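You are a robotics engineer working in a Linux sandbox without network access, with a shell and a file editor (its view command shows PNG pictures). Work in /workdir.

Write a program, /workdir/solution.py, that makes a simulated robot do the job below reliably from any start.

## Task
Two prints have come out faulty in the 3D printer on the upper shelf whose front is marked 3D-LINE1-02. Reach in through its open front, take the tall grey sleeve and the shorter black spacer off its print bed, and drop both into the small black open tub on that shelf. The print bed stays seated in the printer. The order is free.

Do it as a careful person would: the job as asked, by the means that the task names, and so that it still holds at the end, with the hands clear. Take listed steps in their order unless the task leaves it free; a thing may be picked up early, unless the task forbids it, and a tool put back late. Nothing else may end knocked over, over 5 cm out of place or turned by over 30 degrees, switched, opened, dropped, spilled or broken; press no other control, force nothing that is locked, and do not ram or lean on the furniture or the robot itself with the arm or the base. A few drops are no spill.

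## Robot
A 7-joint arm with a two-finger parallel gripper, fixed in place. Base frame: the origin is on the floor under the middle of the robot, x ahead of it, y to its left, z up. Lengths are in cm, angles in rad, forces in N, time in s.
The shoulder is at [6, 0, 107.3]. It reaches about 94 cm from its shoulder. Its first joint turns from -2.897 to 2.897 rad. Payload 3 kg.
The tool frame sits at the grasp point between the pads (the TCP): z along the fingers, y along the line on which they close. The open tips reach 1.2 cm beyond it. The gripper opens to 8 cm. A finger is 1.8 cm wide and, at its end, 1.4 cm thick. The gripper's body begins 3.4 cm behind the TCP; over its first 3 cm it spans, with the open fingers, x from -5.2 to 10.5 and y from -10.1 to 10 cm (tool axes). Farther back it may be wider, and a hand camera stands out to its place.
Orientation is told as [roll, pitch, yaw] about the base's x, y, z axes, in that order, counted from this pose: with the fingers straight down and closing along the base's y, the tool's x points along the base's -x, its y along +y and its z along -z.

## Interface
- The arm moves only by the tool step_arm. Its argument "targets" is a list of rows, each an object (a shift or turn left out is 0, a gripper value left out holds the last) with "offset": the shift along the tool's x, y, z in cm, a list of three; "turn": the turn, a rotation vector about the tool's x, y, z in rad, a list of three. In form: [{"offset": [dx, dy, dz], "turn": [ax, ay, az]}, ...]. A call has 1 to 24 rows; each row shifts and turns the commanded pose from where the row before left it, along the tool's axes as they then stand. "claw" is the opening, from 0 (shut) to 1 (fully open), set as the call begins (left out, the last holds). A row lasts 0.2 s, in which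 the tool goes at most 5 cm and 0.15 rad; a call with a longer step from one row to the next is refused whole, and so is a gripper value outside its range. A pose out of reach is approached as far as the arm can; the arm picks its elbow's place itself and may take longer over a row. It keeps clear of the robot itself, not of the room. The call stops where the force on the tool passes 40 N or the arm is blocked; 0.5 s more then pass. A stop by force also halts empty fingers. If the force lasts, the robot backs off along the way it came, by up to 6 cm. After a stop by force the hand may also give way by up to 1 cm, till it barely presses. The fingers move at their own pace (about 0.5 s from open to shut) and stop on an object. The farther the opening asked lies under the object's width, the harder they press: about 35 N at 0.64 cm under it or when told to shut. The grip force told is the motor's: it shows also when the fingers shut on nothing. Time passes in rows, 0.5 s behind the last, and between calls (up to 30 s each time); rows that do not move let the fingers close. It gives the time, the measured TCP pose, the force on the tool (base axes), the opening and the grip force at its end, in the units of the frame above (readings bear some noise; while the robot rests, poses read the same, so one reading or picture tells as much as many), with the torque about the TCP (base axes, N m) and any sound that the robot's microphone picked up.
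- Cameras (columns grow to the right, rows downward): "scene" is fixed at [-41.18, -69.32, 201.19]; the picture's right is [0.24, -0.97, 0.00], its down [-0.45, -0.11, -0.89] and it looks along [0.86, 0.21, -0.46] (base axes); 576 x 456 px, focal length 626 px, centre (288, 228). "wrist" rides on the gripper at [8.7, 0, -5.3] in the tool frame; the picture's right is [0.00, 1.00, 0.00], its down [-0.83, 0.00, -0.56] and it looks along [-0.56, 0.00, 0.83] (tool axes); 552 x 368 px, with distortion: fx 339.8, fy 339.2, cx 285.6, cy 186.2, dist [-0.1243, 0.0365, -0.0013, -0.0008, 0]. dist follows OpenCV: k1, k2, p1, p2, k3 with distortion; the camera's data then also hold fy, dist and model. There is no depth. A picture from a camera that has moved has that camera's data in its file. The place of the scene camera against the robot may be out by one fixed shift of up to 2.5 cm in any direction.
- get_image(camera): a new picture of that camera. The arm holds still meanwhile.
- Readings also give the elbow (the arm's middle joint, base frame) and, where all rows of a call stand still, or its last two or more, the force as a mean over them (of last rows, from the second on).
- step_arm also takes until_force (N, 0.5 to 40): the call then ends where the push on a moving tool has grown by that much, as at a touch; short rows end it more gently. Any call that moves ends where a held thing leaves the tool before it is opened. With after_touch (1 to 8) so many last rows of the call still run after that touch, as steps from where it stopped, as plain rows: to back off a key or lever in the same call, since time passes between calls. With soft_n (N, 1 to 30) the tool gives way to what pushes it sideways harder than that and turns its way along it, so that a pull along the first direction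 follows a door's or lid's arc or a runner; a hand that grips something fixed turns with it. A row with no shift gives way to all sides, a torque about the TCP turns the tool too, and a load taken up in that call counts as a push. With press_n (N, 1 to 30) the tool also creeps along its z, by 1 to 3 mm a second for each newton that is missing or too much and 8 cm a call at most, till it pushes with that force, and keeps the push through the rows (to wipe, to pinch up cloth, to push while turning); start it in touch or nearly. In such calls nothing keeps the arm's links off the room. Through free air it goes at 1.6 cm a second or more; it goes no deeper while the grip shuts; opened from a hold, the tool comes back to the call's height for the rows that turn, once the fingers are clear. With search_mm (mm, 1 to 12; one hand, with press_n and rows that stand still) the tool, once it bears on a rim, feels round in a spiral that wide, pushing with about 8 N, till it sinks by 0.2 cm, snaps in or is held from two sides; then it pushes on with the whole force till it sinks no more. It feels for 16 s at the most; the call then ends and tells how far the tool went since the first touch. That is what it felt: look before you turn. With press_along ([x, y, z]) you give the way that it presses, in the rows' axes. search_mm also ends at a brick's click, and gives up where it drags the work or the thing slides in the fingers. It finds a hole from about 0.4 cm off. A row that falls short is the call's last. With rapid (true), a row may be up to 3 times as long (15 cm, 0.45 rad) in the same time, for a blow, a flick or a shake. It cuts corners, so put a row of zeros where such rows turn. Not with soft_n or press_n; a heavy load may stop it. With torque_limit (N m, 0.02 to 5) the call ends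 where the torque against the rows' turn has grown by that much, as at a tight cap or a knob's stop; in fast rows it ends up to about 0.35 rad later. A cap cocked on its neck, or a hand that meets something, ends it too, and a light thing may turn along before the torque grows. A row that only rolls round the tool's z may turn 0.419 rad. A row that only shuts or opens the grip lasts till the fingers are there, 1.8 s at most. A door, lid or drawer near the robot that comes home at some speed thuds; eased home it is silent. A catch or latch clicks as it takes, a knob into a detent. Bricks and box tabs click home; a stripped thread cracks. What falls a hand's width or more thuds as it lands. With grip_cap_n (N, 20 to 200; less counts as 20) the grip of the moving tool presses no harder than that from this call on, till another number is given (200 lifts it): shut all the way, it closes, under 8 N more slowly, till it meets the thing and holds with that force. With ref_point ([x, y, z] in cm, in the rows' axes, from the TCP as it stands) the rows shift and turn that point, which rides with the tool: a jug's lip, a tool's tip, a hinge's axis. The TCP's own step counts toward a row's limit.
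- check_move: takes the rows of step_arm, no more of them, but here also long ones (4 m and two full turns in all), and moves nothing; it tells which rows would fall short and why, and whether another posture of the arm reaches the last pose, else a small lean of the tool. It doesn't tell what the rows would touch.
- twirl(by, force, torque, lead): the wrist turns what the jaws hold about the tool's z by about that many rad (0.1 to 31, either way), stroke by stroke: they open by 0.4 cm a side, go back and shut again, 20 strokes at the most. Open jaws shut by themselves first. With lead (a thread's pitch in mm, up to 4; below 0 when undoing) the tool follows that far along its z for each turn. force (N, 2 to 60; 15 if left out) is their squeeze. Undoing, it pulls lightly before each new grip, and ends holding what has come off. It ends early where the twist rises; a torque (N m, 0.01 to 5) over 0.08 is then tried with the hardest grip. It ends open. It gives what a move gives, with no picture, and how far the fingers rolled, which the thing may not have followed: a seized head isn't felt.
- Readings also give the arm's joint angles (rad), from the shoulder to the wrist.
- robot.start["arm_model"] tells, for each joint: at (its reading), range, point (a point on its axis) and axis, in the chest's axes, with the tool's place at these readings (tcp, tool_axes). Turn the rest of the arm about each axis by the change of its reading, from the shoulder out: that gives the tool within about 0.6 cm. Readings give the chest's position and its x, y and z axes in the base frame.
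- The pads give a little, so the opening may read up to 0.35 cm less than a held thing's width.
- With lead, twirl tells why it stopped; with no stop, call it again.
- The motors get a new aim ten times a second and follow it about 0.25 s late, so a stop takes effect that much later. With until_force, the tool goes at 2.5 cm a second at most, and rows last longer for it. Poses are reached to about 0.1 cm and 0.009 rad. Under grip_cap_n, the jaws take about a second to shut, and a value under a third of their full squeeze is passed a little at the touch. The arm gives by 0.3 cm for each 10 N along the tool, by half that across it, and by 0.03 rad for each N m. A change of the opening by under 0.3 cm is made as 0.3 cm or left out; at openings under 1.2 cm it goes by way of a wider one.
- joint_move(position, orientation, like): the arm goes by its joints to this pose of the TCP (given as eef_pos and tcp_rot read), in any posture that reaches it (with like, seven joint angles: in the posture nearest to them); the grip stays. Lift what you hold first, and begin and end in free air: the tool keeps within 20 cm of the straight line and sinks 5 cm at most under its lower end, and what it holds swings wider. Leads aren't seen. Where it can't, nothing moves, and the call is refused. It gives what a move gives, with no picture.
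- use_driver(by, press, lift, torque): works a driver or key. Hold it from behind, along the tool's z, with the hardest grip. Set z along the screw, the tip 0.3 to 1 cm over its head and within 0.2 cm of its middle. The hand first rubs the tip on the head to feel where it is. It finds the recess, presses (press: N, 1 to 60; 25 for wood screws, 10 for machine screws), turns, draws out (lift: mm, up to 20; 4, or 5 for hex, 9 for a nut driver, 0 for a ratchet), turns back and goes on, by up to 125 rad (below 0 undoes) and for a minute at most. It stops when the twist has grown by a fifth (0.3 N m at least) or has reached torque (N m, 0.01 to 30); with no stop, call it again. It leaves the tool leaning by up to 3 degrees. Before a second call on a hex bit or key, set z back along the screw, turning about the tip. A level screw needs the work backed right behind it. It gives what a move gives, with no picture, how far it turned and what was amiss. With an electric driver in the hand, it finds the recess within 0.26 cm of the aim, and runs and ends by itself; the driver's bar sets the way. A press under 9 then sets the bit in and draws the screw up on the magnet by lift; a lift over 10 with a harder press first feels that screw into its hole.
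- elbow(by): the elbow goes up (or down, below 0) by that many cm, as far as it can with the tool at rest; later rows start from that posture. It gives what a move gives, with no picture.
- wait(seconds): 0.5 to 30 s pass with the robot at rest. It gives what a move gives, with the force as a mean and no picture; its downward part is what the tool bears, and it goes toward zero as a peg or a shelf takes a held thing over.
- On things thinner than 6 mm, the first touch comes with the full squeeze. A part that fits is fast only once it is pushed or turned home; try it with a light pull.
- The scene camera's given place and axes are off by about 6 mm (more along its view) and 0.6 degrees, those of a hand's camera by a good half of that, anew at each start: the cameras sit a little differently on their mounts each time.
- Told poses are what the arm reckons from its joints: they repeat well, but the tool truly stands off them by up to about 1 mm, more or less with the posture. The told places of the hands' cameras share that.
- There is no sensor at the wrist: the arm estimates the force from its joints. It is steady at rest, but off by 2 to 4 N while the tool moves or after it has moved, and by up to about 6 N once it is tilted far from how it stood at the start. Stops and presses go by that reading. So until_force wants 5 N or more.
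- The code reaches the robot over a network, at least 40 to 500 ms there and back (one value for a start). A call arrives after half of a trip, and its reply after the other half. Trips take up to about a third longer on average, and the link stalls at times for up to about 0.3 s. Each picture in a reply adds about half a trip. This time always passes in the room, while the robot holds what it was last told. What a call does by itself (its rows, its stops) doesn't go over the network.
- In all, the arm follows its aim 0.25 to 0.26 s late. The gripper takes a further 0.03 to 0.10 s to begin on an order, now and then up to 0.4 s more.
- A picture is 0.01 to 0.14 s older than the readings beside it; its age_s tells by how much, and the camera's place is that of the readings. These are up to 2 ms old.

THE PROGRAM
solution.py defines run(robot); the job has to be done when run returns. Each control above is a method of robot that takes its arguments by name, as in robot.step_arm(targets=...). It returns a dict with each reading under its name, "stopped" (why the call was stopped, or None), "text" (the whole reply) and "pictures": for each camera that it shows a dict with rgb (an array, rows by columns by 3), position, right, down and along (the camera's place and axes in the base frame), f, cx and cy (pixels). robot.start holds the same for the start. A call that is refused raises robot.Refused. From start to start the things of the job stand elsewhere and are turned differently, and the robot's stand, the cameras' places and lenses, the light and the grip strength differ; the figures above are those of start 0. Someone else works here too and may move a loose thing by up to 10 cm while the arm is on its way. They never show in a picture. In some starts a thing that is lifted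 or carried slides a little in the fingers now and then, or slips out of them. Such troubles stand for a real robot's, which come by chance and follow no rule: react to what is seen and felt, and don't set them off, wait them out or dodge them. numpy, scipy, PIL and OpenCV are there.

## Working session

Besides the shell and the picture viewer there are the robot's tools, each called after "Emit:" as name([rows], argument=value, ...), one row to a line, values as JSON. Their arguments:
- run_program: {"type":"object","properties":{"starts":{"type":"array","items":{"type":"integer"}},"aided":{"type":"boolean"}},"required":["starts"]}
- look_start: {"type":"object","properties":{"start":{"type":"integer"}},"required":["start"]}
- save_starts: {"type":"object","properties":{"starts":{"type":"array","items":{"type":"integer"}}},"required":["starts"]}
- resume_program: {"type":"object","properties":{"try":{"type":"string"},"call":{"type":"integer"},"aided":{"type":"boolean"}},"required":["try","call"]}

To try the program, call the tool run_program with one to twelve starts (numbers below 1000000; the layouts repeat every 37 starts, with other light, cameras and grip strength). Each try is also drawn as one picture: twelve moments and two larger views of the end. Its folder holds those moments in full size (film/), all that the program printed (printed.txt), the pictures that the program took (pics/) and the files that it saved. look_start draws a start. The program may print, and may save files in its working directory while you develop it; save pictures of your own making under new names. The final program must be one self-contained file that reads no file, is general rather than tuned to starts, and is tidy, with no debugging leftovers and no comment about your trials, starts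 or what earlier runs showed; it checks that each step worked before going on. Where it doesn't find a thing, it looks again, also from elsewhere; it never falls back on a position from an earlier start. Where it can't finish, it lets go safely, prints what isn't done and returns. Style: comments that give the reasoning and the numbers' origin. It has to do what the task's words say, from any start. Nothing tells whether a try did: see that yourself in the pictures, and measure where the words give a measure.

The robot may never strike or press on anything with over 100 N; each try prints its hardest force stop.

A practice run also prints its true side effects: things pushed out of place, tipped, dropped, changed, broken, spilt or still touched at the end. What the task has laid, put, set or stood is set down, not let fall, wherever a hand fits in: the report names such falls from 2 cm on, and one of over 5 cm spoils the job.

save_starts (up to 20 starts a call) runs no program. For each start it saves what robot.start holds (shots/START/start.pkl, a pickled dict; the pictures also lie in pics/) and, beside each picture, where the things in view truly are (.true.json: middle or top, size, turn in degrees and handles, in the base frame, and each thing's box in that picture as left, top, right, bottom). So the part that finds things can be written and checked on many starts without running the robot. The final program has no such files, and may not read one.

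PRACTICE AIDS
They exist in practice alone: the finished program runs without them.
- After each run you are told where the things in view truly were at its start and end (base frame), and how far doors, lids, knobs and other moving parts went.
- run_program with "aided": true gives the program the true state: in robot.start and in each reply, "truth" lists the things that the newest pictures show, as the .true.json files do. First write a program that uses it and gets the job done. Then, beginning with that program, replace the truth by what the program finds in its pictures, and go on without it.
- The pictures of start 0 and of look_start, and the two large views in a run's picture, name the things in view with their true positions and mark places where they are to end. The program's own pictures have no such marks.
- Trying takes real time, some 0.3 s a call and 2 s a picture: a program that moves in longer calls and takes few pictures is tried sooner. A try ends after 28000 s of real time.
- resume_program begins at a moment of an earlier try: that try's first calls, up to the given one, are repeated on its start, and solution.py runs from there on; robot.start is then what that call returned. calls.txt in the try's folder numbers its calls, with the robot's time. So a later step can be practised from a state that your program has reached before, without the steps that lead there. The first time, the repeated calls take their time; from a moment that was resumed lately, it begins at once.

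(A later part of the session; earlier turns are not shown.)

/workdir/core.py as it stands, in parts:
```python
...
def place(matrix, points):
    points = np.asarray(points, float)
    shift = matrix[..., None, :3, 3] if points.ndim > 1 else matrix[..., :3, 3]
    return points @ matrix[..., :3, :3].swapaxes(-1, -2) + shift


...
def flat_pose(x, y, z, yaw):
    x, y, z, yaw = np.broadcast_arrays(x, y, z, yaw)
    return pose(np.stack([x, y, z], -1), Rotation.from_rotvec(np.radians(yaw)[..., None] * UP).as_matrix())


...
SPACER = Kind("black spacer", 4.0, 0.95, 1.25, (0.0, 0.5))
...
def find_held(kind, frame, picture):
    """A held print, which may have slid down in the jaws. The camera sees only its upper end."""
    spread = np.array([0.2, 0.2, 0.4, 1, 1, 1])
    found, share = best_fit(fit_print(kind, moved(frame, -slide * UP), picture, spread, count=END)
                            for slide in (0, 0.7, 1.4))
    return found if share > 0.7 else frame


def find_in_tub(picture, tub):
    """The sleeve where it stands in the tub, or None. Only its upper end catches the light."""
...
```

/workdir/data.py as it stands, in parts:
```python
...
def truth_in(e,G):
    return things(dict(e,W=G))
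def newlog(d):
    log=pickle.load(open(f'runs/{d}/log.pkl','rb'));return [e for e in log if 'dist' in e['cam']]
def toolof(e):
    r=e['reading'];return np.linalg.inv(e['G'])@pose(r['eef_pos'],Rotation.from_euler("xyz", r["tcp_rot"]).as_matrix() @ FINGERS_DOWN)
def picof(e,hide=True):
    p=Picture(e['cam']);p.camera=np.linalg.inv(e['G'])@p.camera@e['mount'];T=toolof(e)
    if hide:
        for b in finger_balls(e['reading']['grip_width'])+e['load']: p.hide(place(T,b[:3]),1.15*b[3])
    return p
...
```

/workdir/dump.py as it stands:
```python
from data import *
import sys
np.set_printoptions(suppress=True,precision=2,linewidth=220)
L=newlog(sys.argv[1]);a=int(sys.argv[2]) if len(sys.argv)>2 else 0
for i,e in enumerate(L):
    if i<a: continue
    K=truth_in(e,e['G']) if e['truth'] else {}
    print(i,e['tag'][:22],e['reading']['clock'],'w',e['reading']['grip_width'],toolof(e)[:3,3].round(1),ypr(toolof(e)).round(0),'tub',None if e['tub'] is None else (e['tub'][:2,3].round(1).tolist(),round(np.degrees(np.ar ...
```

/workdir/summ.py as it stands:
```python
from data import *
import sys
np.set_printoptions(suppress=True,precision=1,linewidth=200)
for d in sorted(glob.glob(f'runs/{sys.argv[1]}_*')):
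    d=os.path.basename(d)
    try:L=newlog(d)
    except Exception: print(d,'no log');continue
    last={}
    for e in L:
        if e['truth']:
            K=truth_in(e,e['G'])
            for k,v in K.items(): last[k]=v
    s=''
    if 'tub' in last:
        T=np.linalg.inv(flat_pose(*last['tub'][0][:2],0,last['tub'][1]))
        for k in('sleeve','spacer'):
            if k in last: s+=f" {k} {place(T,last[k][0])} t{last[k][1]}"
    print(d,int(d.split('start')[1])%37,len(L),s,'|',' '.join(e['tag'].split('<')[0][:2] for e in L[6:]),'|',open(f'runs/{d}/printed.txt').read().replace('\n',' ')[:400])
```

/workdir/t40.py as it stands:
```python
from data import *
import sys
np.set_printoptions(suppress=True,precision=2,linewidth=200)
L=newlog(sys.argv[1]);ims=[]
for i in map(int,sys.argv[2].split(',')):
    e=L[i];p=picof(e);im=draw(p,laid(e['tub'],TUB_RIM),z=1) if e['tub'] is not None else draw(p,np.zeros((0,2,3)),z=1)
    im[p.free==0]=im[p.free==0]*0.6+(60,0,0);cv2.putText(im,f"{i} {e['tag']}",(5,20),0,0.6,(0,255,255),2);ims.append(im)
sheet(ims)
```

Emit:
run_program(starts=[100,101,102,103,104,105,106,107,108,109,110,111], aided=true)

```text
start 100: the program ran to its end; ended at 178 s after 62 calls; force stops 0; side effects: none; picture: runs/027_start100/film.png
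truly, at the start (base frame, cm): printed sleeve middle [54.4, -40.3, 151.7], turned -135.0 degrees; purge tub middle [26.7, -62.6, 142.8], turned 43.0 degrees; printed spacer middle [60.5, -33.6, 150.5], turned -135.0 degrees; printed spacer middle [70.7, -2.8, 140.9], turned -135.0 degrees; upper right printer power switch middle [63.5, -13.8, 142.0], turned to 11.0 degrees (shut -11.0, open 11.0)
truly, at the end (base frame, cm): printed sleeve middle [27.3, -63.5, 142.5], turned -172.0 degrees; purge tub middle [26.7, -62.6, 142.8], turned 43.0 degrees; upper right printer start key middle [32.9, -44.8, 141.7], slid to -0.0 (shut 0.0, open 0.2); upper right printer bed-down key middle [29.6, -48.2, 141.7], slid to -0.0 (shut 0.0, open 0.2); upper right printer top lid middle [57.8, -41.6, 175.2], turned to -0.0 degrees (shut 0.0, open 100.0); print bed middle [58.6, -42.5, 148.1], turned -135.0 degrees; upper right printer middle [58.6, -42.5, 157.2], turned -135.0 degrees; upper right printer bed lift middle [61.2, -45.1, 146.6], slid to -0.0 (shut -0.2, open 16.9)
truly, parts that move: upper right printer power switch turns from -11 (shut) to 11 (open) degrees: 11 at the start, 11 to 11 on the way, 11 at the end; upper right dry box latch turns from 0 (shut) to 80 (open) degrees: 0 at the start, 0 to 0 on the way, 0 at the end; upper right printer bed lift slides from -2 (shut) to 169 (open) mm: -0 at the start, -0 to -0 on the way, -0 at the end; upper right printer top lid turns from 0 (shut) to 100 (open) degrees: -0 at the start, -0 to -0 on the way, -0 at the end; upper right printer start key slides from 0 (shut) to 2 (open) mm: -0 at the start, -0 to -0 on the way, -0 at the end; upper right printer bed-down key slides from 0 (shut) to 2 (open) mm: -0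 at the start, -0 to -0 on the way, -0 at the end
Trying again: the black spacer is no longer where it was.

start 101: the program ran to its end; ended at 169 s after 61 calls; force stops 0; side effects: none; picture: runs/027_start101/film.png
truly, at the start (base frame, cm): printed sleeve middle [62.0, -5.0, 151.7], turned -90.0 degrees; purge tub middle [53.8, -42.4, 142.8], turned 32.0 degrees; printed spacer middle [61.5, 4.0, 150.5], turned -90.0 degrees; upper right printer start key middle [50.0, -23.4, 141.7], slid to -0.0 (shut 0.0, open 0.2); upper right printer bed-down key middle [50.0, -28.2, 141.7], slid to -0.0 (shut 0.0, open 0.2); upper right printer power switch middle [49.7, 20.2, 142.0], turned to 11.0 degrees (shut -11.0, open 11.0); print bed middle [66.5, -3.6, 148.1], turned -90.0 degrees; upper right printer bed lift middle [70.1, -3.6, 146.6], slid to -0.0 (shut -0.2, open 16.9); upper right printer middle [66.5, -3.6, 157.2], turned -90.0 degrees; printed spacer middle [47.0, 33.0, 140.9], turned -90.0 degrees
truly, at the end (base frame, cm): printed sleeve middle [55.0, -42.5, 142.5], turned -159.0 degrees; purge tub middle [53.8, -42.1, 142.8], turned 31.0 degrees; printed spacer middle [52.6, -40.9, 141.3], turned -171.0 degrees; upper right printer start key middle [50.0, -23.4, 141.7], slid to -0.0 (shut 0.0, open 0.2); upper right printer bed-down key middle [50.0, -28.2, 141.7], slid to -0.0 (shut 0.0, open 0.2); upper right printer top lid middle [65.3, -3.6, 175.2], turned to -0.0 degrees (shut 0.0, open 100.0); print bed middle [66.5, -3.6, 148.1], turned -90.0 degrees; upper right printer middle [66.5, -3.6, 157.2], turned -90.0 degrees; upper right printer bed lift middle [70.1, -3.6, 146.6], slid to -0.0 (shut -0.2,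 open 16.9); upper right printer power switch middle [49.7, 20.2, 142.0], turned to 11.0 degrees (shut -11.0, open 11.0)
truly, parts that move: upper right printer start key slides from 0 (shut) to 2 (open) mm: -0 at the start, -0 to -0 on the way, -0 at the end; upper right printer bed-down key slides from 0 (shut) to 2 (open) mm: -0 at the start, -0 to -0 on the way, -0 at the end; upper right printer power switch turns from -11 (shut) to 11 (open) degrees: 11 at the start, 11 to 11 on the way, 11 at the end; upper right printer bed lift slides from -2 (shut) to 169 (open) mm: -0 at the start, -0 to -0 on the way, -0 at the end; upper right printer top lid turns from 0 (shut) to 100 (open) degrees: -0 at the start, -0 to -0 on the way, -0 at the end
Trying again: the black spacer is no longer where it was.

start 102: the program ran to its end; ended at 160 s after 61 calls; force stops 0; side effects: none; picture: runs/027_start102/film.png
truly, at the start (base frame, cm): printed sleeve middle [33.2, -54.4, 151.7], turned -135.0 degrees; purge tub middle [-0.1, -75.0, 142.8], turned -119.0 degrees; printed spacer middle [39.2, -47.7, 150.5], turned -135.0 degrees; printed spacer middle [49.5, -17.0, 140.9], turned -135.0 degrees; upper right printer power switch middle [42.3, -27.9, 142.0], turned to 11.0 degrees (shut -11.0, open 11.0)
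truly, at the end (base frame, cm): printed sleeve middle [2.6, -74.7, 142.5], turned -150.0 degrees; purge tub middle [0.2, -74.6, 142.8], turned -118.0 degrees; printed spacer middle [-0.7, -74.0, 141.3], turned 172.0 degrees; upper right printer start key middle [11.7, -59.0, 141.7], slid to -0.0 (shut 0.0, open 0.2); upper right printer bed-down key middle [8.3, -62.4, 141.7], slid to -0.0 (shut 0.0, open 0.2); upper right printer top lid middle [36.6, -55.8, 175.2], turned to -0.0 degrees (shut 0.0, open 100.0); print bed middle [37.4, -56.6, 148.1], turned -135.0 degrees; upper right printer middle [37.4, -56.6, 157.2], turned -135.0 degrees; upper right printer bed lift middle [40.0, -59.2, 146.6], slid to -0.0 (shut -0.2, open 16.9); upper right printer power switch middle [42.3, -27.9, 142.0], turned to 11.0 degrees (shut -11.0, open 11.0)
truly, parts that move: upper right printer power switch turns from -11 (shut) to 11 (open) degrees: 11 at the start, 11 to 11 on the way, 11 at the end; upper right dry box latch turns from 0 (shut) to 80 (open) degrees: 0 at the start, 0 to 0 on the way, 0 at the end; upper right printer bed lift slides from -2 (shut) to 169 (open) mm: -0 at the start, -0 to -0 on the way, -0 at the end; upper right printer top lid turns from 0 (shut) to 100 (open) degrees: -0 at the start, -0 to -0 on the way, -0 at the end; upper right printer start key slides from 0 (shut) to 2 (open) mm: -0 at the start, -0 to -0 on the way, -0 at the end; upper right printer bed-down key slides from 0 (shut) to 2 (open) mm: -0 at the start, -0 to -0 on the way, -0 at the end
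Trying again: the black spacer is no longer where it was.

start 103: the program ran to its end; ended at 157 s after 52 calls; force stops 0; side effects: none; picture: runs/027_start103/film.png
truly, at the start (base frame, cm): printed sleeve middle [54.4, 47.4, 151.7], turned -45.0 degrees; purge tub middle [71.7, 15.0, 142.8], turned 177.0 degrees; printed spacer middle [47.7, 53.4, 150.5], turned -45.0 degrees; upper right printer bed-down key middle [62.4, 22.5, 141.7], slid to -0.0 (shut 0.0, open 0.2); upper right printer start key middle [59.0, 25.9, 141.7], slid to -0.0 (shut 0.0, open 0.2)
truly, at the end (base frame, cm): printed sleeve middle [70.3, 16.5, 142.5], turned -118.0 degrees; purge tub middle [71.2, 14.8, 142.8], turned -179.0 degrees; printed spacer middle [71.2, 13.1, 141.3], turned -113.0 degrees; upper right printer start key middle [59.0, 25.9, 141.7], slid to -0.0 (shut 0.0, open 0.2); upper right printer bed-down key middle [62.4, 22.5, 141.7], slid to -0.0 (shut 0.0, open 0.2); upper right printer top lid middle [55.8, 50.7, 175.2], turned to -0.0 degrees (shut 0.0, open 100.0); print bed middle [56.6, 51.5, 148.1], turned -45.0 degrees; upper right printer middle [56.6, 51.5, 157.2], turned -45.0 degrees; upper right printer bed lift middle [59.2, 54.1, 146.6], slid to -0.0 (shut -0.2, open 16.9)
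truly, parts that move: upper right printer bed-down key slides from 0 (shut) to 2 (open) mm: -0 at the start, -0 to -0 on the way, -0 at the end; upper right printer start key slides from 0 (shut) to 2 (open) mm: -0 at the start, -0 to -0 on the way, -0 at the end; upper right printer bed lift slides from -2 (shut) to 169 (open) mm: -0 at the start, -0 to -0 on the way, -0 at the end; upper right printer top lid turns from 0 (shut) to 100 (open) degrees: -0 at the start, -0 to -0 on the way, -0 at the end; upper right printer power switch turns from -11 (shut) to 11 (open) degrees: 11 at the start, 11 to 11 on the way, 11 at the end

start 104: the program ran to its end; ended at 161 s after 55 calls; force stops 0; side effects: none; picture: runs/027_start104/film.png
truly, at the start (base frame, cm): printed sleeve middle [57.0, -10.0, 151.7], turned -90.0 degrees; purge tub middle [49.0, -46.7, 142.8], turned 3.0 degrees; printed spacer middle [56.5, -1.0, 150.5], turned -90.0 degrees; upper right printer power switch middle [44.7, 15.2, 142.0], turned to 11.0 degrees (shut -11.0, open 11.0); printed spacer middle [42.0, 28.0, 140.9], turned -90.0 degrees
truly, at the end (base frame, cm): printed sleeve middle [49.7, -45.4, 142.5], turned -154.0 degrees; purge tub middle [49.2, -45.7, 142.8], turned 6.0 degrees; upper right printer start key middle [45.0, -28.4, 141.7], slid to -0.0 (shut 0.0, open 0.2); upper right printer bed-down key middle [45.0, -33.2, 141.7], slid to -0.0 (shut 0.0, open 0.2); upper right printer top lid middle [60.3, -8.6, 175.2], turned to -0.0 degrees (shut 0.0, open 100.0); print bed middle [61.5, -8.6, 148.1], turned -90.0 degrees; upper right printer middle [61.5, -8.6, 157.2], turned -90.0 degrees; upper right printer bed lift middle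 [65.1, -8.6, 146.6], slid to -0.0 (shut -0.2, open 16.9)
truly, parts that move: upper right printer power switch turns from -11 (shut) to 11 (open) degrees: 11 at the start, 11 to 11 on the way, 11 at the end; upper right printer start key slides from 0 (shut) to 2 (open) mm: -0 at the start, -0 to -0 on the way, -0 at the end; upper right printer bed-down key slides from 0 (shut) to 2 (open) mm: -0 at the start, -0 to -0 on the way, -0 at the end; upper right printer bed lift slides from -2 (shut) to 169 (open) mm: -0 at the start, -0 to -0 on the way, -0 at the end; upper right printer top lid turns from 0 (shut) to 100 (open) degrees: -0 at the start, -0 to -0 on the way, -0 at the end

start 105: the program ran to its end; ended at 175 s after 55 calls; force stops 0; side effects: none; picture: runs/027_start105/film.png
truly, at the start (base frame, cm): printed sleeve middle [47.0, -20.0, 151.7], turned -90.0 degrees; purge tub middle [35.1, -57.4, 142.8], turned 130.0 degrees; printed spacer middle [46.5, -11.0, 150.5], turned -90.0 degrees; upper right printer start key middle [35.0, -38.4, 141.7], slid to -0.0 (shut 0.0, open 0.2); upper right printer bed-down key middle [35.0, -43.2, 141.7], slid to -0.0 (shut 0.0, open 0.2); print bed middle [51.5, -18.6, 148.1], turned -90.0 degrees; upper right printer bed lift middle [55.1, -18.6, 146.6], slid to -0.0 (shut -0.2, open 16.9); upper right printer middle [51.5, -18.6, 157.2], turned -90.0 degrees
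truly, at the end (base frame, cm): printed sleeve middle [33.4, -58.5, 142.5], turned -152.0 degrees; purge tub middle [35.1, -57.4, 142.8], turned 130.0 degrees; printed spacer middle [35.9, -56.0, 141.3], turned -141.0 degrees; upper right printer start key middle [35.0, -38.4, 141.7], slid to -0.0 (shut 0.0, open 0.2); upper right printer bed-down key middle [35.0, -43.2, 141.7], slid to -0.0 (shut 0.0, open 0.2); upper right printer top lid middle [50.3, -18.6, 175.2], turned to -0.0 degrees (shut 0.0, open 100.0); print bed middle [51.5, -18.6, 148.1], turned -90.0 degrees; upper right printer middle [51.5, -18.6, 157.2], turned -90.0 degrees; upper right printer bed lift middle [55.1, -18.6, 146.6], slid to -0.0 (shut -0.2, open 16.9)
truly, parts that move: upper right printer start key slides from 0 (shut) to 2 (open) mm: -0 at the start, -0 to -0 on the way, -0 at the end; upper right printer bed-down key slides from 0 (shut) to 2 (open) mm: -0 at the start, -0 to -0 on the way, -0 at the end; upper right printer bed lift slides from -2 (shut) to 169 (open) mm: -0 at the start, -0 to -0 on the way, -0 at the end; upper right printer top lid turns from 0 (shut) to 100 (open) degrees: -0 at the start, -0 to -0 on the way, -0 at the end; upper right printer power switch turns from -11 (shut) to 11 (open) degrees: 11 at the start, 11 to 11 on the way, 11 at the end

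start 106: the program ran to its end; ended at 147 s after 54 calls; force stops 0; side effects: none; picture: runs/027_start106/film.png
truly, at the start (base frame, cm): printed sleeve middle [61.5, -33.2, 151.7], turned -135.0 degrees; purge tub middle [31.2, -56.2, 142.8], turned -29.0 degrees; printed spacer middle [67.5, -26.5, 150.5], turned -135.0 degrees; upper right printer start key middle [40.0, -37.8, 141.7], slid to -0.0 (shut 0.0, open 0.2); upper right printer bed-down key middle [36.6, -41.1, 141.7], slid to -0.0 (shut 0.0, open 0.2); print bed middle [65.7, -35.4, 148.1], turned -135.0 degrees; upper right printer bed lift middle [68.3, -38.0, 146.6], slid to -0.0 (shut -0.2, open 16.9)
truly, at the end (base frame, cm): purge tub middle [31.3, -55.3, 142.8], turned -32.0 degrees; printed spacer middle [33.0, -54.0, 143.0], turned 168.0 degrees; upper right printer start key middle [40.0, -37.8, 141.7], slid to -0.0 (shut 0.0, open 0.2); upper right printer bed-down key middle [36.6, -41.1, 141.7], slid to -0.0 (shut 0.0, open 0.2); upper right printer top lid middle [64.8, -34.6, 175.2], turned to -0.0 degrees (shut 0.0, open 100.0); print bed middle [65.7, -35.4, 148.1], turned -135.0 degrees; upper right printer middle [65.7, -35.4, 157.2], turned -135.0 degrees; upper right printer bed lift middle [68.3, -38.0, 146.6], slid to -0.0 (shut -0.2, open 16.9)
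truly, parts that move: upper right printer start key slides from 0 (shut) to 2 (open) mm: -0 at the start, -0 to -0 on the way, -0 at the end; upper right printer bed-down key slides from 0 (shut) to 2 (open) mm: -0 at the start, -0 to -0 on the way, -0 at the end; upper right printer bed lift slides from -2 (shut) to 169 (open) mm: -0 at the start, -0 to -0 on the way, -0 at the end; upper right printer top lid turns from 0 (shut) to 100 (open) degrees: -0 at the start, -0 to -0 on the way, -0 at the end; upper right printer power switch turns from -11 (shut) to 11 (open) degrees: 11 at the start, 11 to 11 on the way, 11 at the end

start 107: the program ran to its end; ended at 213 s after 80 calls; force stops 0; side effects: none; picture: runs/027_start107/film.png
truly, at the start (base frame, cm): printed sleeve middle [52.0, -15.0, 151.7], turned -90.0 degrees; purge tub middle [44.0, -50.2, 142.8], turned 25.0 degrees; printed spacer middle [51.5, -6.0, 150.5], turned -90.0 degrees; upper right printer start key middle [40.0, -33.4, 141.7], slid to -0.0 (shut 0.0, open 0.2); upper right printer bed-down key middle [40.0, -38.2, 141.7], slid to -0.0 (shut 0.0, open 0.2); upper right printer power switch middle [39.7, 10.2, 142.0], turned to 11.0 degrees (shut -11.0, open 11.0); print bed middle [56.5, -13.6, 148.1], turned -90.0 degrees; upper right printer bed lift middle [60.1, -13.6, 146.6], slid to -0.0 (shut -0.2, open 16.9); upper right printer middle [56.5, -13.6, 157.2], turned -90.0 degrees
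truly, at the end (base frame, cm): printed sleeve middle [44.7, -50.1, 142.5], turned -158.0 degrees; purge tub middle [44.1, -50.1, 142.8], turned 29.0 degrees; upper right printer start key middle [40.0, -33.4, 141.7], slid to -0.0 (shut 0.0, open 0.2); upper right printer bed-down key middle [40.0, -38.2, 141.7], slid to -0.0 (shut 0.0, open 0.2); upper right printer top lid middle [55.3, -13.6, 175.2], turned to -0.0 degrees (shut 0.0, open 100.0); print bed middle [56.5, -13.6, 148.1], turned -90.0 degrees; upper right printer middle [56.5, -13.6, 157.2], turned -90.0 degrees; upper right printer bed lift middle [60.1, -13.6, 146.6], slid to 0.0 (shut -0.2, open 16.9); upper right printer power switch middle [39.7, 10.2, 142.0], turned to 11.0 degrees (shut -11.0, open 11.0)
truly, parts that move: upper right printer start key slides from 0 (shut) to 2 (open) mm: -0 at the start, -0 to -0 on the way, -0 at the end; upper right printer bed-down key slides from 0 (shut) to 2 (open) mm: -0 at the start, -0 to -0 on the way, -0 at the end; upper right printer power switch turns from -11 (shut) to 11 (open) degrees: 11 at the start, 11 to 11 on the way, 11 at the end; upper right printer bed lift slides from -2 (shut) to 169 (open) mm: -0 at the start, -0 to -0 on the way, 0 at the end; upper right printer top lid turns from 0 (shut) to 100 (open) degrees: -0 at the start, -0 to -0 on the way, -0 at the end
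Trying again: the black spacer is no longer where it was.
  ! stopped in row 8: the held thing left the tool; the commanded pose is now the measured one None t 153.0 [ -6.33 -14.5  152.18] now [-13.63 -23.08 152.22]
Trying again: the move ended early (stopped in row 8: the held thing left the tool; the commanded pose is now the measured one).

start 108: the program ran to its end; ended at 229 s after 80 calls; force stops 0; side effects: none; picture: runs/027_start108/film.png
truly, at the start (base frame, cm): printed sleeve middle [72.0, -5.0, 151.7], turned -90.0 degrees; purge tub middle [65.8, -42.2, 142.8], turned 37.0 degrees; printed spacer middle [71.5, 4.0, 150.5], turned -90.0 degrees; upper right printer start key middle [60.0, -23.4, 141.7], slid to -0.0 (shut 0.0, open 0.2); upper right printer bed-down key middle [60.0, -28.2, 141.7], slid to -0.0 (shut 0.0, open 0.2); print bed middle [76.5, -3.6, 148.1], turned -90.0 degrees; upper right printer bed lift middle [80.1, -3.6, 146.6], slid to -0.0 (shut -0.2, open 16.9); upper right printer middle [76.5, -3.6, 157.2], turned -90.0 degrees
truly, at the end (base frame, cm): printed sleeve middle [67.1, -43.6, 142.5], turned -163.0 degrees; purge tub middle [65.8, -42.2, 142.8], turned 37.0 degrees; upper right printer start key middle [60.0, -23.4, 141.7], slid to -0.0 (shut 0.0, open 0.2); upper right printer bed-down key middle [60.0, -28.2, 141.7], slid to -0.0 (shut 0.0, open 0.2); upper right printer top lid middle [75.3, -3.6, 175.2], turned to -0.0 degrees (shut 0.0, open 100.0); print bed middle [76.5, -3.6, 148.1], turned -90.0 degrees; upper right printer middle [76.5, -3.6, 157.2], turned -90.0 degrees; upper right printer bed lift middle [80.1, -3.6, 146.6], slid to -0.0 (shut -0.2, open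 16.9)
truly, parts that move: upper right printer start key slides from 0 (shut) to 2 (open) mm: -0 at the start, -0 to -0 on the way, -0 at the end; upper right printer bed-down key slides from 0 (shut) to 2 (open) mm: -0 at the start, -0 to -0 on the way, -0 at the end; upper right printer bed lift slides from -2 (shut) to 169 (open) mm: -0 at the start, -0.1 to -0 on the way, -0 at the end; upper right printer top lid turns from 0 (shut) to 100 (open) degrees: -0 at the start, -0 to -0 on the way, -0 at the end
  ! stopped in row 9: the held thing left the tool; the commanded pose is now the measured one None t 86.0 [ -6.28 -14.51 152.84] now [-10.74 -28.18 151.75]
Trying again: the move ended early (stopped in row 9: the held thing left the tool; the commanded pose is now the measured one).
Trying again: the black spacer is no longer where it was.

start 109: the program ran to its end; ended at 145 s after 53 calls; force stops 0; side effects: none; picture: runs/027_start109/film.png
truly, at the start (base frame, cm): printed sleeve middle [33.2, -54.4, 151.7], turned -135.0 degrees; purge tub middle [-0.2, -74.0, 142.8], turned -137.0 degrees; printed spacer middle [39.2, -47.7, 150.5], turned -135.0 degrees; printed spacer middle [49.5, -17.0, 140.9], turned -135.0 degrees; upper right printer power switch middle [42.3, -27.9, 142.0], turned to 11.0 degrees (shut -11.0, open 11.0)
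truly, at the end (base frame, cm): printed sleeve middle [1.8, -74.3, 142.5], turned 175.0 degrees; purge tub middle [0.5, -73.6, 142.8], turned -134.0 degrees; printed spacer middle [-0.8, -72.5, 141.3], turned 158.0 degrees; upper right printer start key middle [11.7, -59.0, 141.7], slid to -0.0 (shut 0.0, open 0.2); upper right printer bed-down key middle [8.3, -62.4, 141.7], slid to -0.0 (shut 0.0, open 0.2); upper right printer top lid middle [36.6, -55.8, 175.2], turned to -0.0 degrees (shut 0.0, open 100.0); print bed middle [37.4, -56.6, 148.1], turned -135.0 degrees; upper right printer middle [37.4, -56.6, 157.2], turned -135.0 degrees; upper right printer bed lift middle [40.0, -59.2, 146.6], slid to -0.0 (shut -0.2, open 16.9); upper right printer power switch middle [42.3, -27.9, 142.0], turned to 11.0 degrees (shut -11.0, open 11.0)
truly, parts that move: upper right printer power switch turns from -11 (shut) to 11 (open) degrees: 11 at the start, 11 to 11 on the way, 11 at the end; upper right dry box latch turns from 0 (shut) to 80 (open) degrees: 0 at the start, 0 to 0 on the way, 0 at the end; upper right printer bed lift slides from -2 (shut) to 169 (open) mm: -0 at the start, -0 to -0 on the way, -0 at the end; upper right printer top lid turns from 0 (shut) to 100 (open) degrees: -0 at the start, -0 to -0 on the way, -0 at the end; upper right printer start key slides from 0 (shut) to 2 (open) mm: -0 at the start, -0 to -0 on the way, -0 at the end; upper right printer bed-down key slides from 0 (shut) to 2 (open) mm: -0 at the start, -0 to -0 on the way, -0 at the end

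start 110: the program ran to its end; ended at 165 s after 57 calls; force stops 0; side effects: none; picture: runs/027_start110/film.png
truly, at the start (base frame, cm): printed sleeve middle [57.0, 0.0, 151.7], turned -90.0 degrees; purge tub middle [52.6, -36.7, 142.8], turned -72.0 degrees; printed spacer middle [56.5, 9.0, 150.5], turned -90.0 degrees; upper right printer start key middle [45.0, -18.4, 141.7], slid to -0.0 (shut 0.0, open 0.2); upper right printer bed-down key middle [45.0, -23.2, 141.7], slid to -0.0 (shut 0.0, open 0.2); print bed middle [61.5, 1.4, 148.1], turned -90.0 degrees; upper right printer bed lift middle [65.1, 1.4, 146.6], slid to -0.0 (shut -0.2, open 16.9)
truly, at the end (base frame, cm): purge tub middle [51.9, -36.5, 142.8], turned -72.0 degrees; printed spacer middle [49.8, -35.9, 143.4], turned -158.0 degrees; upper right printer start key middle [45.0, -18.4, 141.7], slid to -0.0 (shut 0.0, open 0.2); upper right printer bed-down key middle [45.0, -23.2, 141.7], slid to -0.0 (shut 0.0, open 0.2); upper right printer top lid middle [60.3, 1.4, 175.2], turned to -0.0 degrees (shut 0.0, open 100.0); print bed middle [61.5, 1.4, 148.1], turned -90.0 degrees; upper right printer middle [61.5, 1.4, 157.2], turned -90.0 degrees; upper right printer bed lift middle [65.1, 1.4, 146.6], slid to -0.0 (shut -0.2, open 16.9)
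truly, parts that move: upper right printer start key slides from 0 (shut) to 2 (open) mm: -0 at the start, -0 to -0 on the way, -0 at the end; upper right printer bed-down key slides from 0 (shut) to 2 (open) mm: -0 at the start, -0 to -0 on the way, -0 at the end; upper right printer bed lift slides from -2 (shut) to 169 (open) mm: -0 at the start, -0 to -0 on the way, -0 at the end; upper right printer top lid turns from 0 (shut) to 100 (open) degrees: -0 at the start, -0 to -0 on the way, -0 at the end; upper right printer power switch turns from -11 (shut) to 11 (open) degrees: 11 at the start, 11 to 11 on the way, 11 at the end

start 111: the program ran to its end; ended at 156 s after 53 calls; force stops 0; side effects: none; picture: runs/027_start111/film.png
truly, at the start (base frame, cm): printed sleeve middle [47.4, -54.4, 151.7], turned -135.0 degrees; purge tub middle [18.2, -79.1, 142.8], turned 44.0 degrees; printed spacer middle [53.4, -47.7, 150.5], turned -135.0 degrees; printed spacer middle [63.6, -17.0, 140.9], turned -135.0 degrees; upper right printer power switch middle [56.5, -27.9, 142.0], turned to 11.0 degrees (shut -11.0, open 11.0); upper right dry box latch middle [80.2, -6.5, 165.0], turned to 0.0 degrees (shut 0.0, open 80.0)
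truly, at the end (base frame, cm): printed sleeve middle [17.5, -78.6, 142.5], turned -178.0 degrees; purge tub middle [18.2, -79.1, 142.8], turned 44.0 degrees; printed spacer middle [17.3, -75.8, 146.8], turned 157.0 degrees; upper right printer start key middle [25.9, -59.0, 141.7], slid to -0.0 (shut 0.0, open 0.2); upper right printer bed-down key middle [22.5, -62.4, 141.7], slid to -0.0 (shut 0.0, open 0.2); upper right printer top lid middle [50.7, -55.8, 175.2], turned to -0.0 degrees (shut 0.0, open 100.0); print bed middle [51.5, -56.6, 148.1], turned -135.0 degrees; upper right printer middle [51.5, -56.6, 157.2], turned -135.0 degrees; upper right printer bed lift middle [54.1, -59.2, 146.6], slid to -0.0 (shut -0.2, open 16.9)
truly, parts that move: upper right printer power switch turns from -11 (shut) to 11 (open) degrees: 11 at the start, 11 to 11 on the way, 11 at the end; upper right dry box latch turns from 0 (shut) to 80 (open) degrees: 0 at the start, 0 to 0 on the way, 0 at the end; upper right printer top lid turns from 0 (shut) to 100 (open) degrees: -0 at the start, -0 to -0 on the way, -0 at the end; upper right printer bed lift slides from -2 (shut) to 169 (open) mm: -0 at the start, -0 to -0 on the way, -0 at the end; upper right printer start key slides from 0 (shut) to 2 (open) mm: -0 at the start, -0 to -0 on the way, -0 at the end; upper right printer bed-down key slides from 0 (shut) to 2 (open) mm: -0 at the start, -0 to -0 on the way, -0 at the end
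```

```bash
cd /workdir && export OMP_NUM_THREADS=1; python summ.py 027 | cut -d'|' -f1,2; python dump.py 027_start111 9 | cut -c1-220; python t40.py 027_start111 15,16,17
```

```text
027_start100 26 21  sleeve [ -0.2  -1.1 142.5] t0 spacer [  0.4   1.8 141.3] t0 | si si si ai ch lo si si lo si si si ai ch lo 
027_start101 27 20  sleeve [  0.8  -1.  142.5] t0 spacer [ -0.4   1.6 141.3] t0 | si si si ai ch lo si lo si si si ai ch lo 
027_start102 28 20  sleeve [ -1.    2.2 142.5] t0 spacer [ -0.1  -1.1 141.3] t0 | si si si ai ch lo si lo si si si ai ch lo 
027_start103 29 18  sleeve [ -0.9   1.7 142.5] t0 spacer [ -0.   -1.7 141.3] t0 | si si si ai ch lo si si si ai ch lo 
027_start104 30 19  sleeve [  0.5   0.2 142.5] t0 spacer [ -1.2  -2.5 141.3] t0 | si si si ai lo ch lo si si si ai ch lo 
027_start105 31 19  sleeve [ -0.3  -2.  142.5] t0 spacer [ -0.6   1.5 141.3] t0 | si si si ai ai ch lo si si si ai ch lo 
027_start106 32 19  sleeve [ -1.1   0.1 140.6] t93 spacer [  0.8   2.  143. ] t37 | si si si ai ch lo lo si si si ai ch lo 
027_start107 33 26  sleeve [  0.5  -0.3 142.5] t0 spacer [ -1.1   2.6 141.3] t0 | si si si ai ch lo si si lo si si si lo lo si si si ai ch lo 
027_start108 34 26  sleeve [  0.2  -1.9 142.5] t0 spacer [ -0.2   2.5 141.3] t0 | si si si lo lo si si si ai ch lo si si lo si si si ai ch lo 
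027_start109 35 18  sleeve [ -0.4   1.4 142.5] t0 spacer [  0.1  -1.7 141.3] t0 | si si si ai ch lo si si si ai ch lo 
027_start110 36 20  sleeve [  0.6   0.4 140.6] t93 spacer [ -1.2  -1.8 143.4] t19 | si si si ai ai ch lo lo si si si ai ch lo 
027_start111 0 18  sleeve [ -0.2   0.8 142.5] t0 spacer [  1.6   3.  146.8] t51 | si si si ai ch lo si si si ai ch lo 
9 aim<drop 84.1 w 2.28 [-13.1 -34.9 153.3] [-42.  20.  -2.] tub ([-7.7, -39.5], 89) held [-0.46  0.    0.17] sl[-13.  -35.1 152.9]3 tu[ -7.7 -39.5 142.8]89 sp[ -5.    7.6 150.5]0
10 check_tub<drop 96.3 w 8.0 [-13.1 -35.  153.3] [-42.  20.  -2.] tub ([-7.8, -39.5], 89) held None sl[ -8.6 -39.7 142.5]0 tu[ -7.7 -39.5 142.8]89 sp[ -5.    7.6 150.5]0
11 look_again<seek_prints 105.3 w 8.0 [-19.6   1.9 156.2] [-3. 17. -0.] tub ([-7.8, -39.6], 89) held None sl[ -8.6 -39.7 142.5]0 tu[ -7.7 -39.5 142.8]89 sp[ -5.    7.6 150.5]0
12 sight<pick 113.2 w 5.49 [-12.    7.5 152.3] [ 1. 27.  0.] tub ([-7.8, -39.6], 89) held None sl[ -8.6 -39.7 142.5]0 tu[ -7.7 -39.5 142.8]89 sp[ -5.    7.6 150.5]0
13 sight<pick 115.8 w 5.49 [ -8.5   7.5 152.2] [ 1. 27. -0.] tub ([-7.8, -39.6], 89) held None sl[ -8.6 -39.7 142.5]0 tu[ -7.7 -39.5 142.8]89 sp[ -5.    7.6 150.5]0
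14 sight<pick 118.7 w 5.49 [ -5.    7.6 151.5] [ 0. 27. -0.] tub ([-7.8, -39.6], 89) held None sl[ -8.6 -39.7 142.5]0 tu[ -7.7 -39.5 142.8]89 sp[ -5.    7.6 150.5]0
15 aim<drop 131.5 w 1.79 [-14.1 -33.2 152.7] [-51.  23.  -4.] tub ([-7.8, -39.6], 89) held [-0.92 -0.    0.41] sl[ -8.6 -39.7 142.5]0 tu[ -7.7 -39.5 142.8]89 sp[-14.1 -33.3 151.7]5
16 check_tub<drop 144.1 w 8.0 [-14.1 -33.3 152.6] [-51.  24.  -4.] tub ([-7.8, -39.5], 89) held None sl[ -8.6 -39.7 142.5]0 tu[ -7.7 -39.5 142.8]89 sp[-10.7 -37.8 146.8]51
17 look_again<check_tub 150.7 w 8.0 [-26.5 -25.  156.6] [-40.  20.  -0.] tub ([-7.8, -39.5], 89) held None sl[ -8.6 -39.7 142.5]0 tu[ -7.7 -39.5 142.8]89 sp[-10.7 -37.8 146.8]51
```

View /workdir/view/s.png

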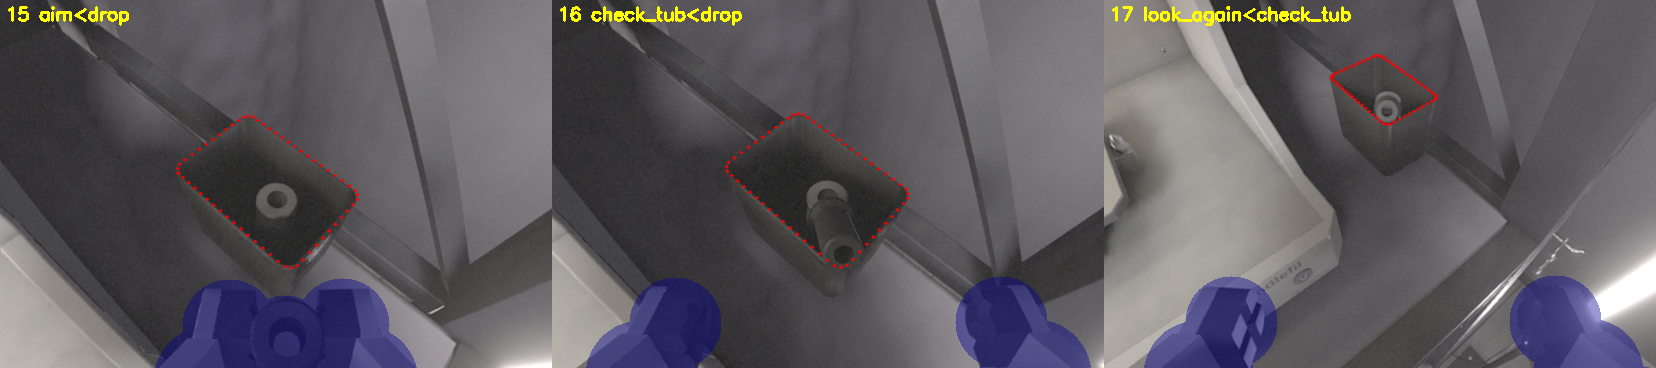

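```bash
cd /workdir && export OMP_NUM_THREADS=1; cat > t60.py <<'E'
from data import *
import sys
from multiprocessing import Pool
np.set_printoptions(suppress=True,precision=2,linewidth=220)
def f(d):
    d=os.path.basename(d);L=newlog(d);out=[]
    for i,e in enumerate(L):
        if e['tag'].startswith('aim') and e['held'] and e['held'][0]=='black spacer' and i+1<len(L) and L[i+1]['tag'].startswith('check'):
            K=truth_in(e,e['G']);T=toolof(e);h=T@e['held'][1]
            if 'sleeve' not in K or K['sleeve'][1]>20:continue
            p=picof(e,False);seen=find_held(SPACER,h,p)
            c=[x for x in L[:i] if x['tag'].startswith('check')][-1];tub=L[i]['tub']
            sl=find_in_tub(picof(c),tub);sl2=find_in_tub(picof(e),tub)
            tt=flat_pose(*K['tub'][0][:2],0,K['tub'][1]);top=lambda s:None if s is None else (place(s,(0,0,3.2))-K['sleeve'][0]-(0,0,3.2))
            out.append(f"{d} held {h[:3,3]-K['spacer'][0]} seen {seen[:3,3]-K['spacer'][0]} tilt {K['spacer'][1]} vs {np.degrees(np.arccos(h[2,2])):.0f} | tub {tub[:2,3]-K['tub'][0][:2]} | sl {top(sl)} {top(sl2)}")
    return out
if __name__=='__main__':
    for o in Pool(2).imap(f,sorted(sum([glob.glob(f'runs/{a}*') for a in sys.argv[1:]],[]))):
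        for x in o:print(x)
E
python t60.py 019 025 027
```

```text
019_start53 held [ 0.09  0.05 -0.05] seen [ 0.09  0.05 -0.05] tilt 5 vs 5 | tub [0.16 0.07] | sl [0.16 0.17 0.02] [ 0.16  0.16 -0.03]
019_start81 held [-0.07  0.08 -0.05] seen [-0.07  0.08 -0.05] tilt 0 vs 0 | tub [-0.14 -0.03] | sl [ 0.   -0.   -0.03] [ 0.04 -0.06 -0.02]
025_start85 held [0.   0.02 0.13] seen [ 0.04 -0.06 -0.34] tilt 3 vs 3 | tub [ 0.1  -0.15] | sl [ 0.1  -0.08 -0.01] [ 0.16 -0.08 -0.06]
025_start86 held [ 0.07 -0.08 -0.02] seen [ 0.04 -0.22  0.02] tilt 4 vs 2 | tub [ 0.06 -0.19] | sl [-0.06 -0.14  0.07] [-0.05 -0.1  -0.02]
025_start89 held [-0.14 -0.04  0.03] seen [-0.14 -0.04  0.03] tilt 6 vs 5 | tub [-0.03  0.04] | sl [-0.08  0.07  0.05] [-0.08  0.05  0.03]
025_start90 held [-0.05  0.08  0.39] seen [-0.05  0.08  0.39] tilt 3 vs 3 | tub [-0.    0.05] | sl [ 0.08  0.14 -0.01] [0.09 0.2  0.01]
027_start100 held [-0.17 -0.    0.05] seen [-0.17 -0.    0.05] tilt 3 vs 3 | tub [-0.07 -0.11] | sl [-0.08  0.    0.03] [-0.05 -0.02  0.01]
027_start101 held [-0.05  0.03 -0.05] seen [-0.07 -0.03  0.  ] tilt 4 vs 1 | tub [-0.07 -0.04] | sl [-0.05  0.01 -0.02] [-0.02 -0.01  0.01]
027_start102 held [-0.01  0.05  0.24] seen [-0.06  0.13  0.28] tilt 1 vs 1 | tub [-0.12  0.  ] | sl [-0.07 -0.06 -0.05] [-0.07 -0.03  0.03]
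027_start103 held [-0.07  0.07 -0.02] seen [-0.07  0.07 -0.02] tilt 1 vs 1 | tub [-0.05 -0.07] | sl [-0.1  -0.07 -0.02] [-0.06 -0.09 -0.06]
027_start105 held [ 0.01 -0.06  0.02] seen [-0.06  0.04  0.11] tilt 1 vs 1 | tub [-0.03  0.02] | sl [-0.01  0.11  0.03] [-0.    0.11  0.02]
027_start107 held [-0.02  0.09 -0.12] seen [-0.02  0.09 -0.12] tilt 1 vs 1 | tub [0.03 0.01] | sl [-0.03  0.07  0.1 ] [0.   0.06 0.02]
027_start108 held [ 0.03  0.   -0.17] seen [-0.11 -0.08  0.14] tilt 4 vs 4 | tub [-0.3  -0.24] | sl [-0.19 -0.22  0.09] [-0.1  -0.2   0.05]
027_start109 held [-0.09 -0.03  0.08] seen [-0.09 -0.03  0.08] tilt 2 vs 2 | tub [-0.11 -0.07] | sl [-0.12 -0.01  0.04] [-0.1  -0.04 -0.02]
027_start111 held [-0.07  0.03 -0.03] seen [-0.05 -0.   -0.31] tilt 5 vs 5 | tub [-0.08 -0.04] | sl [-0.03  0.07  0.03] [-0.02  0.09  0.01]
```

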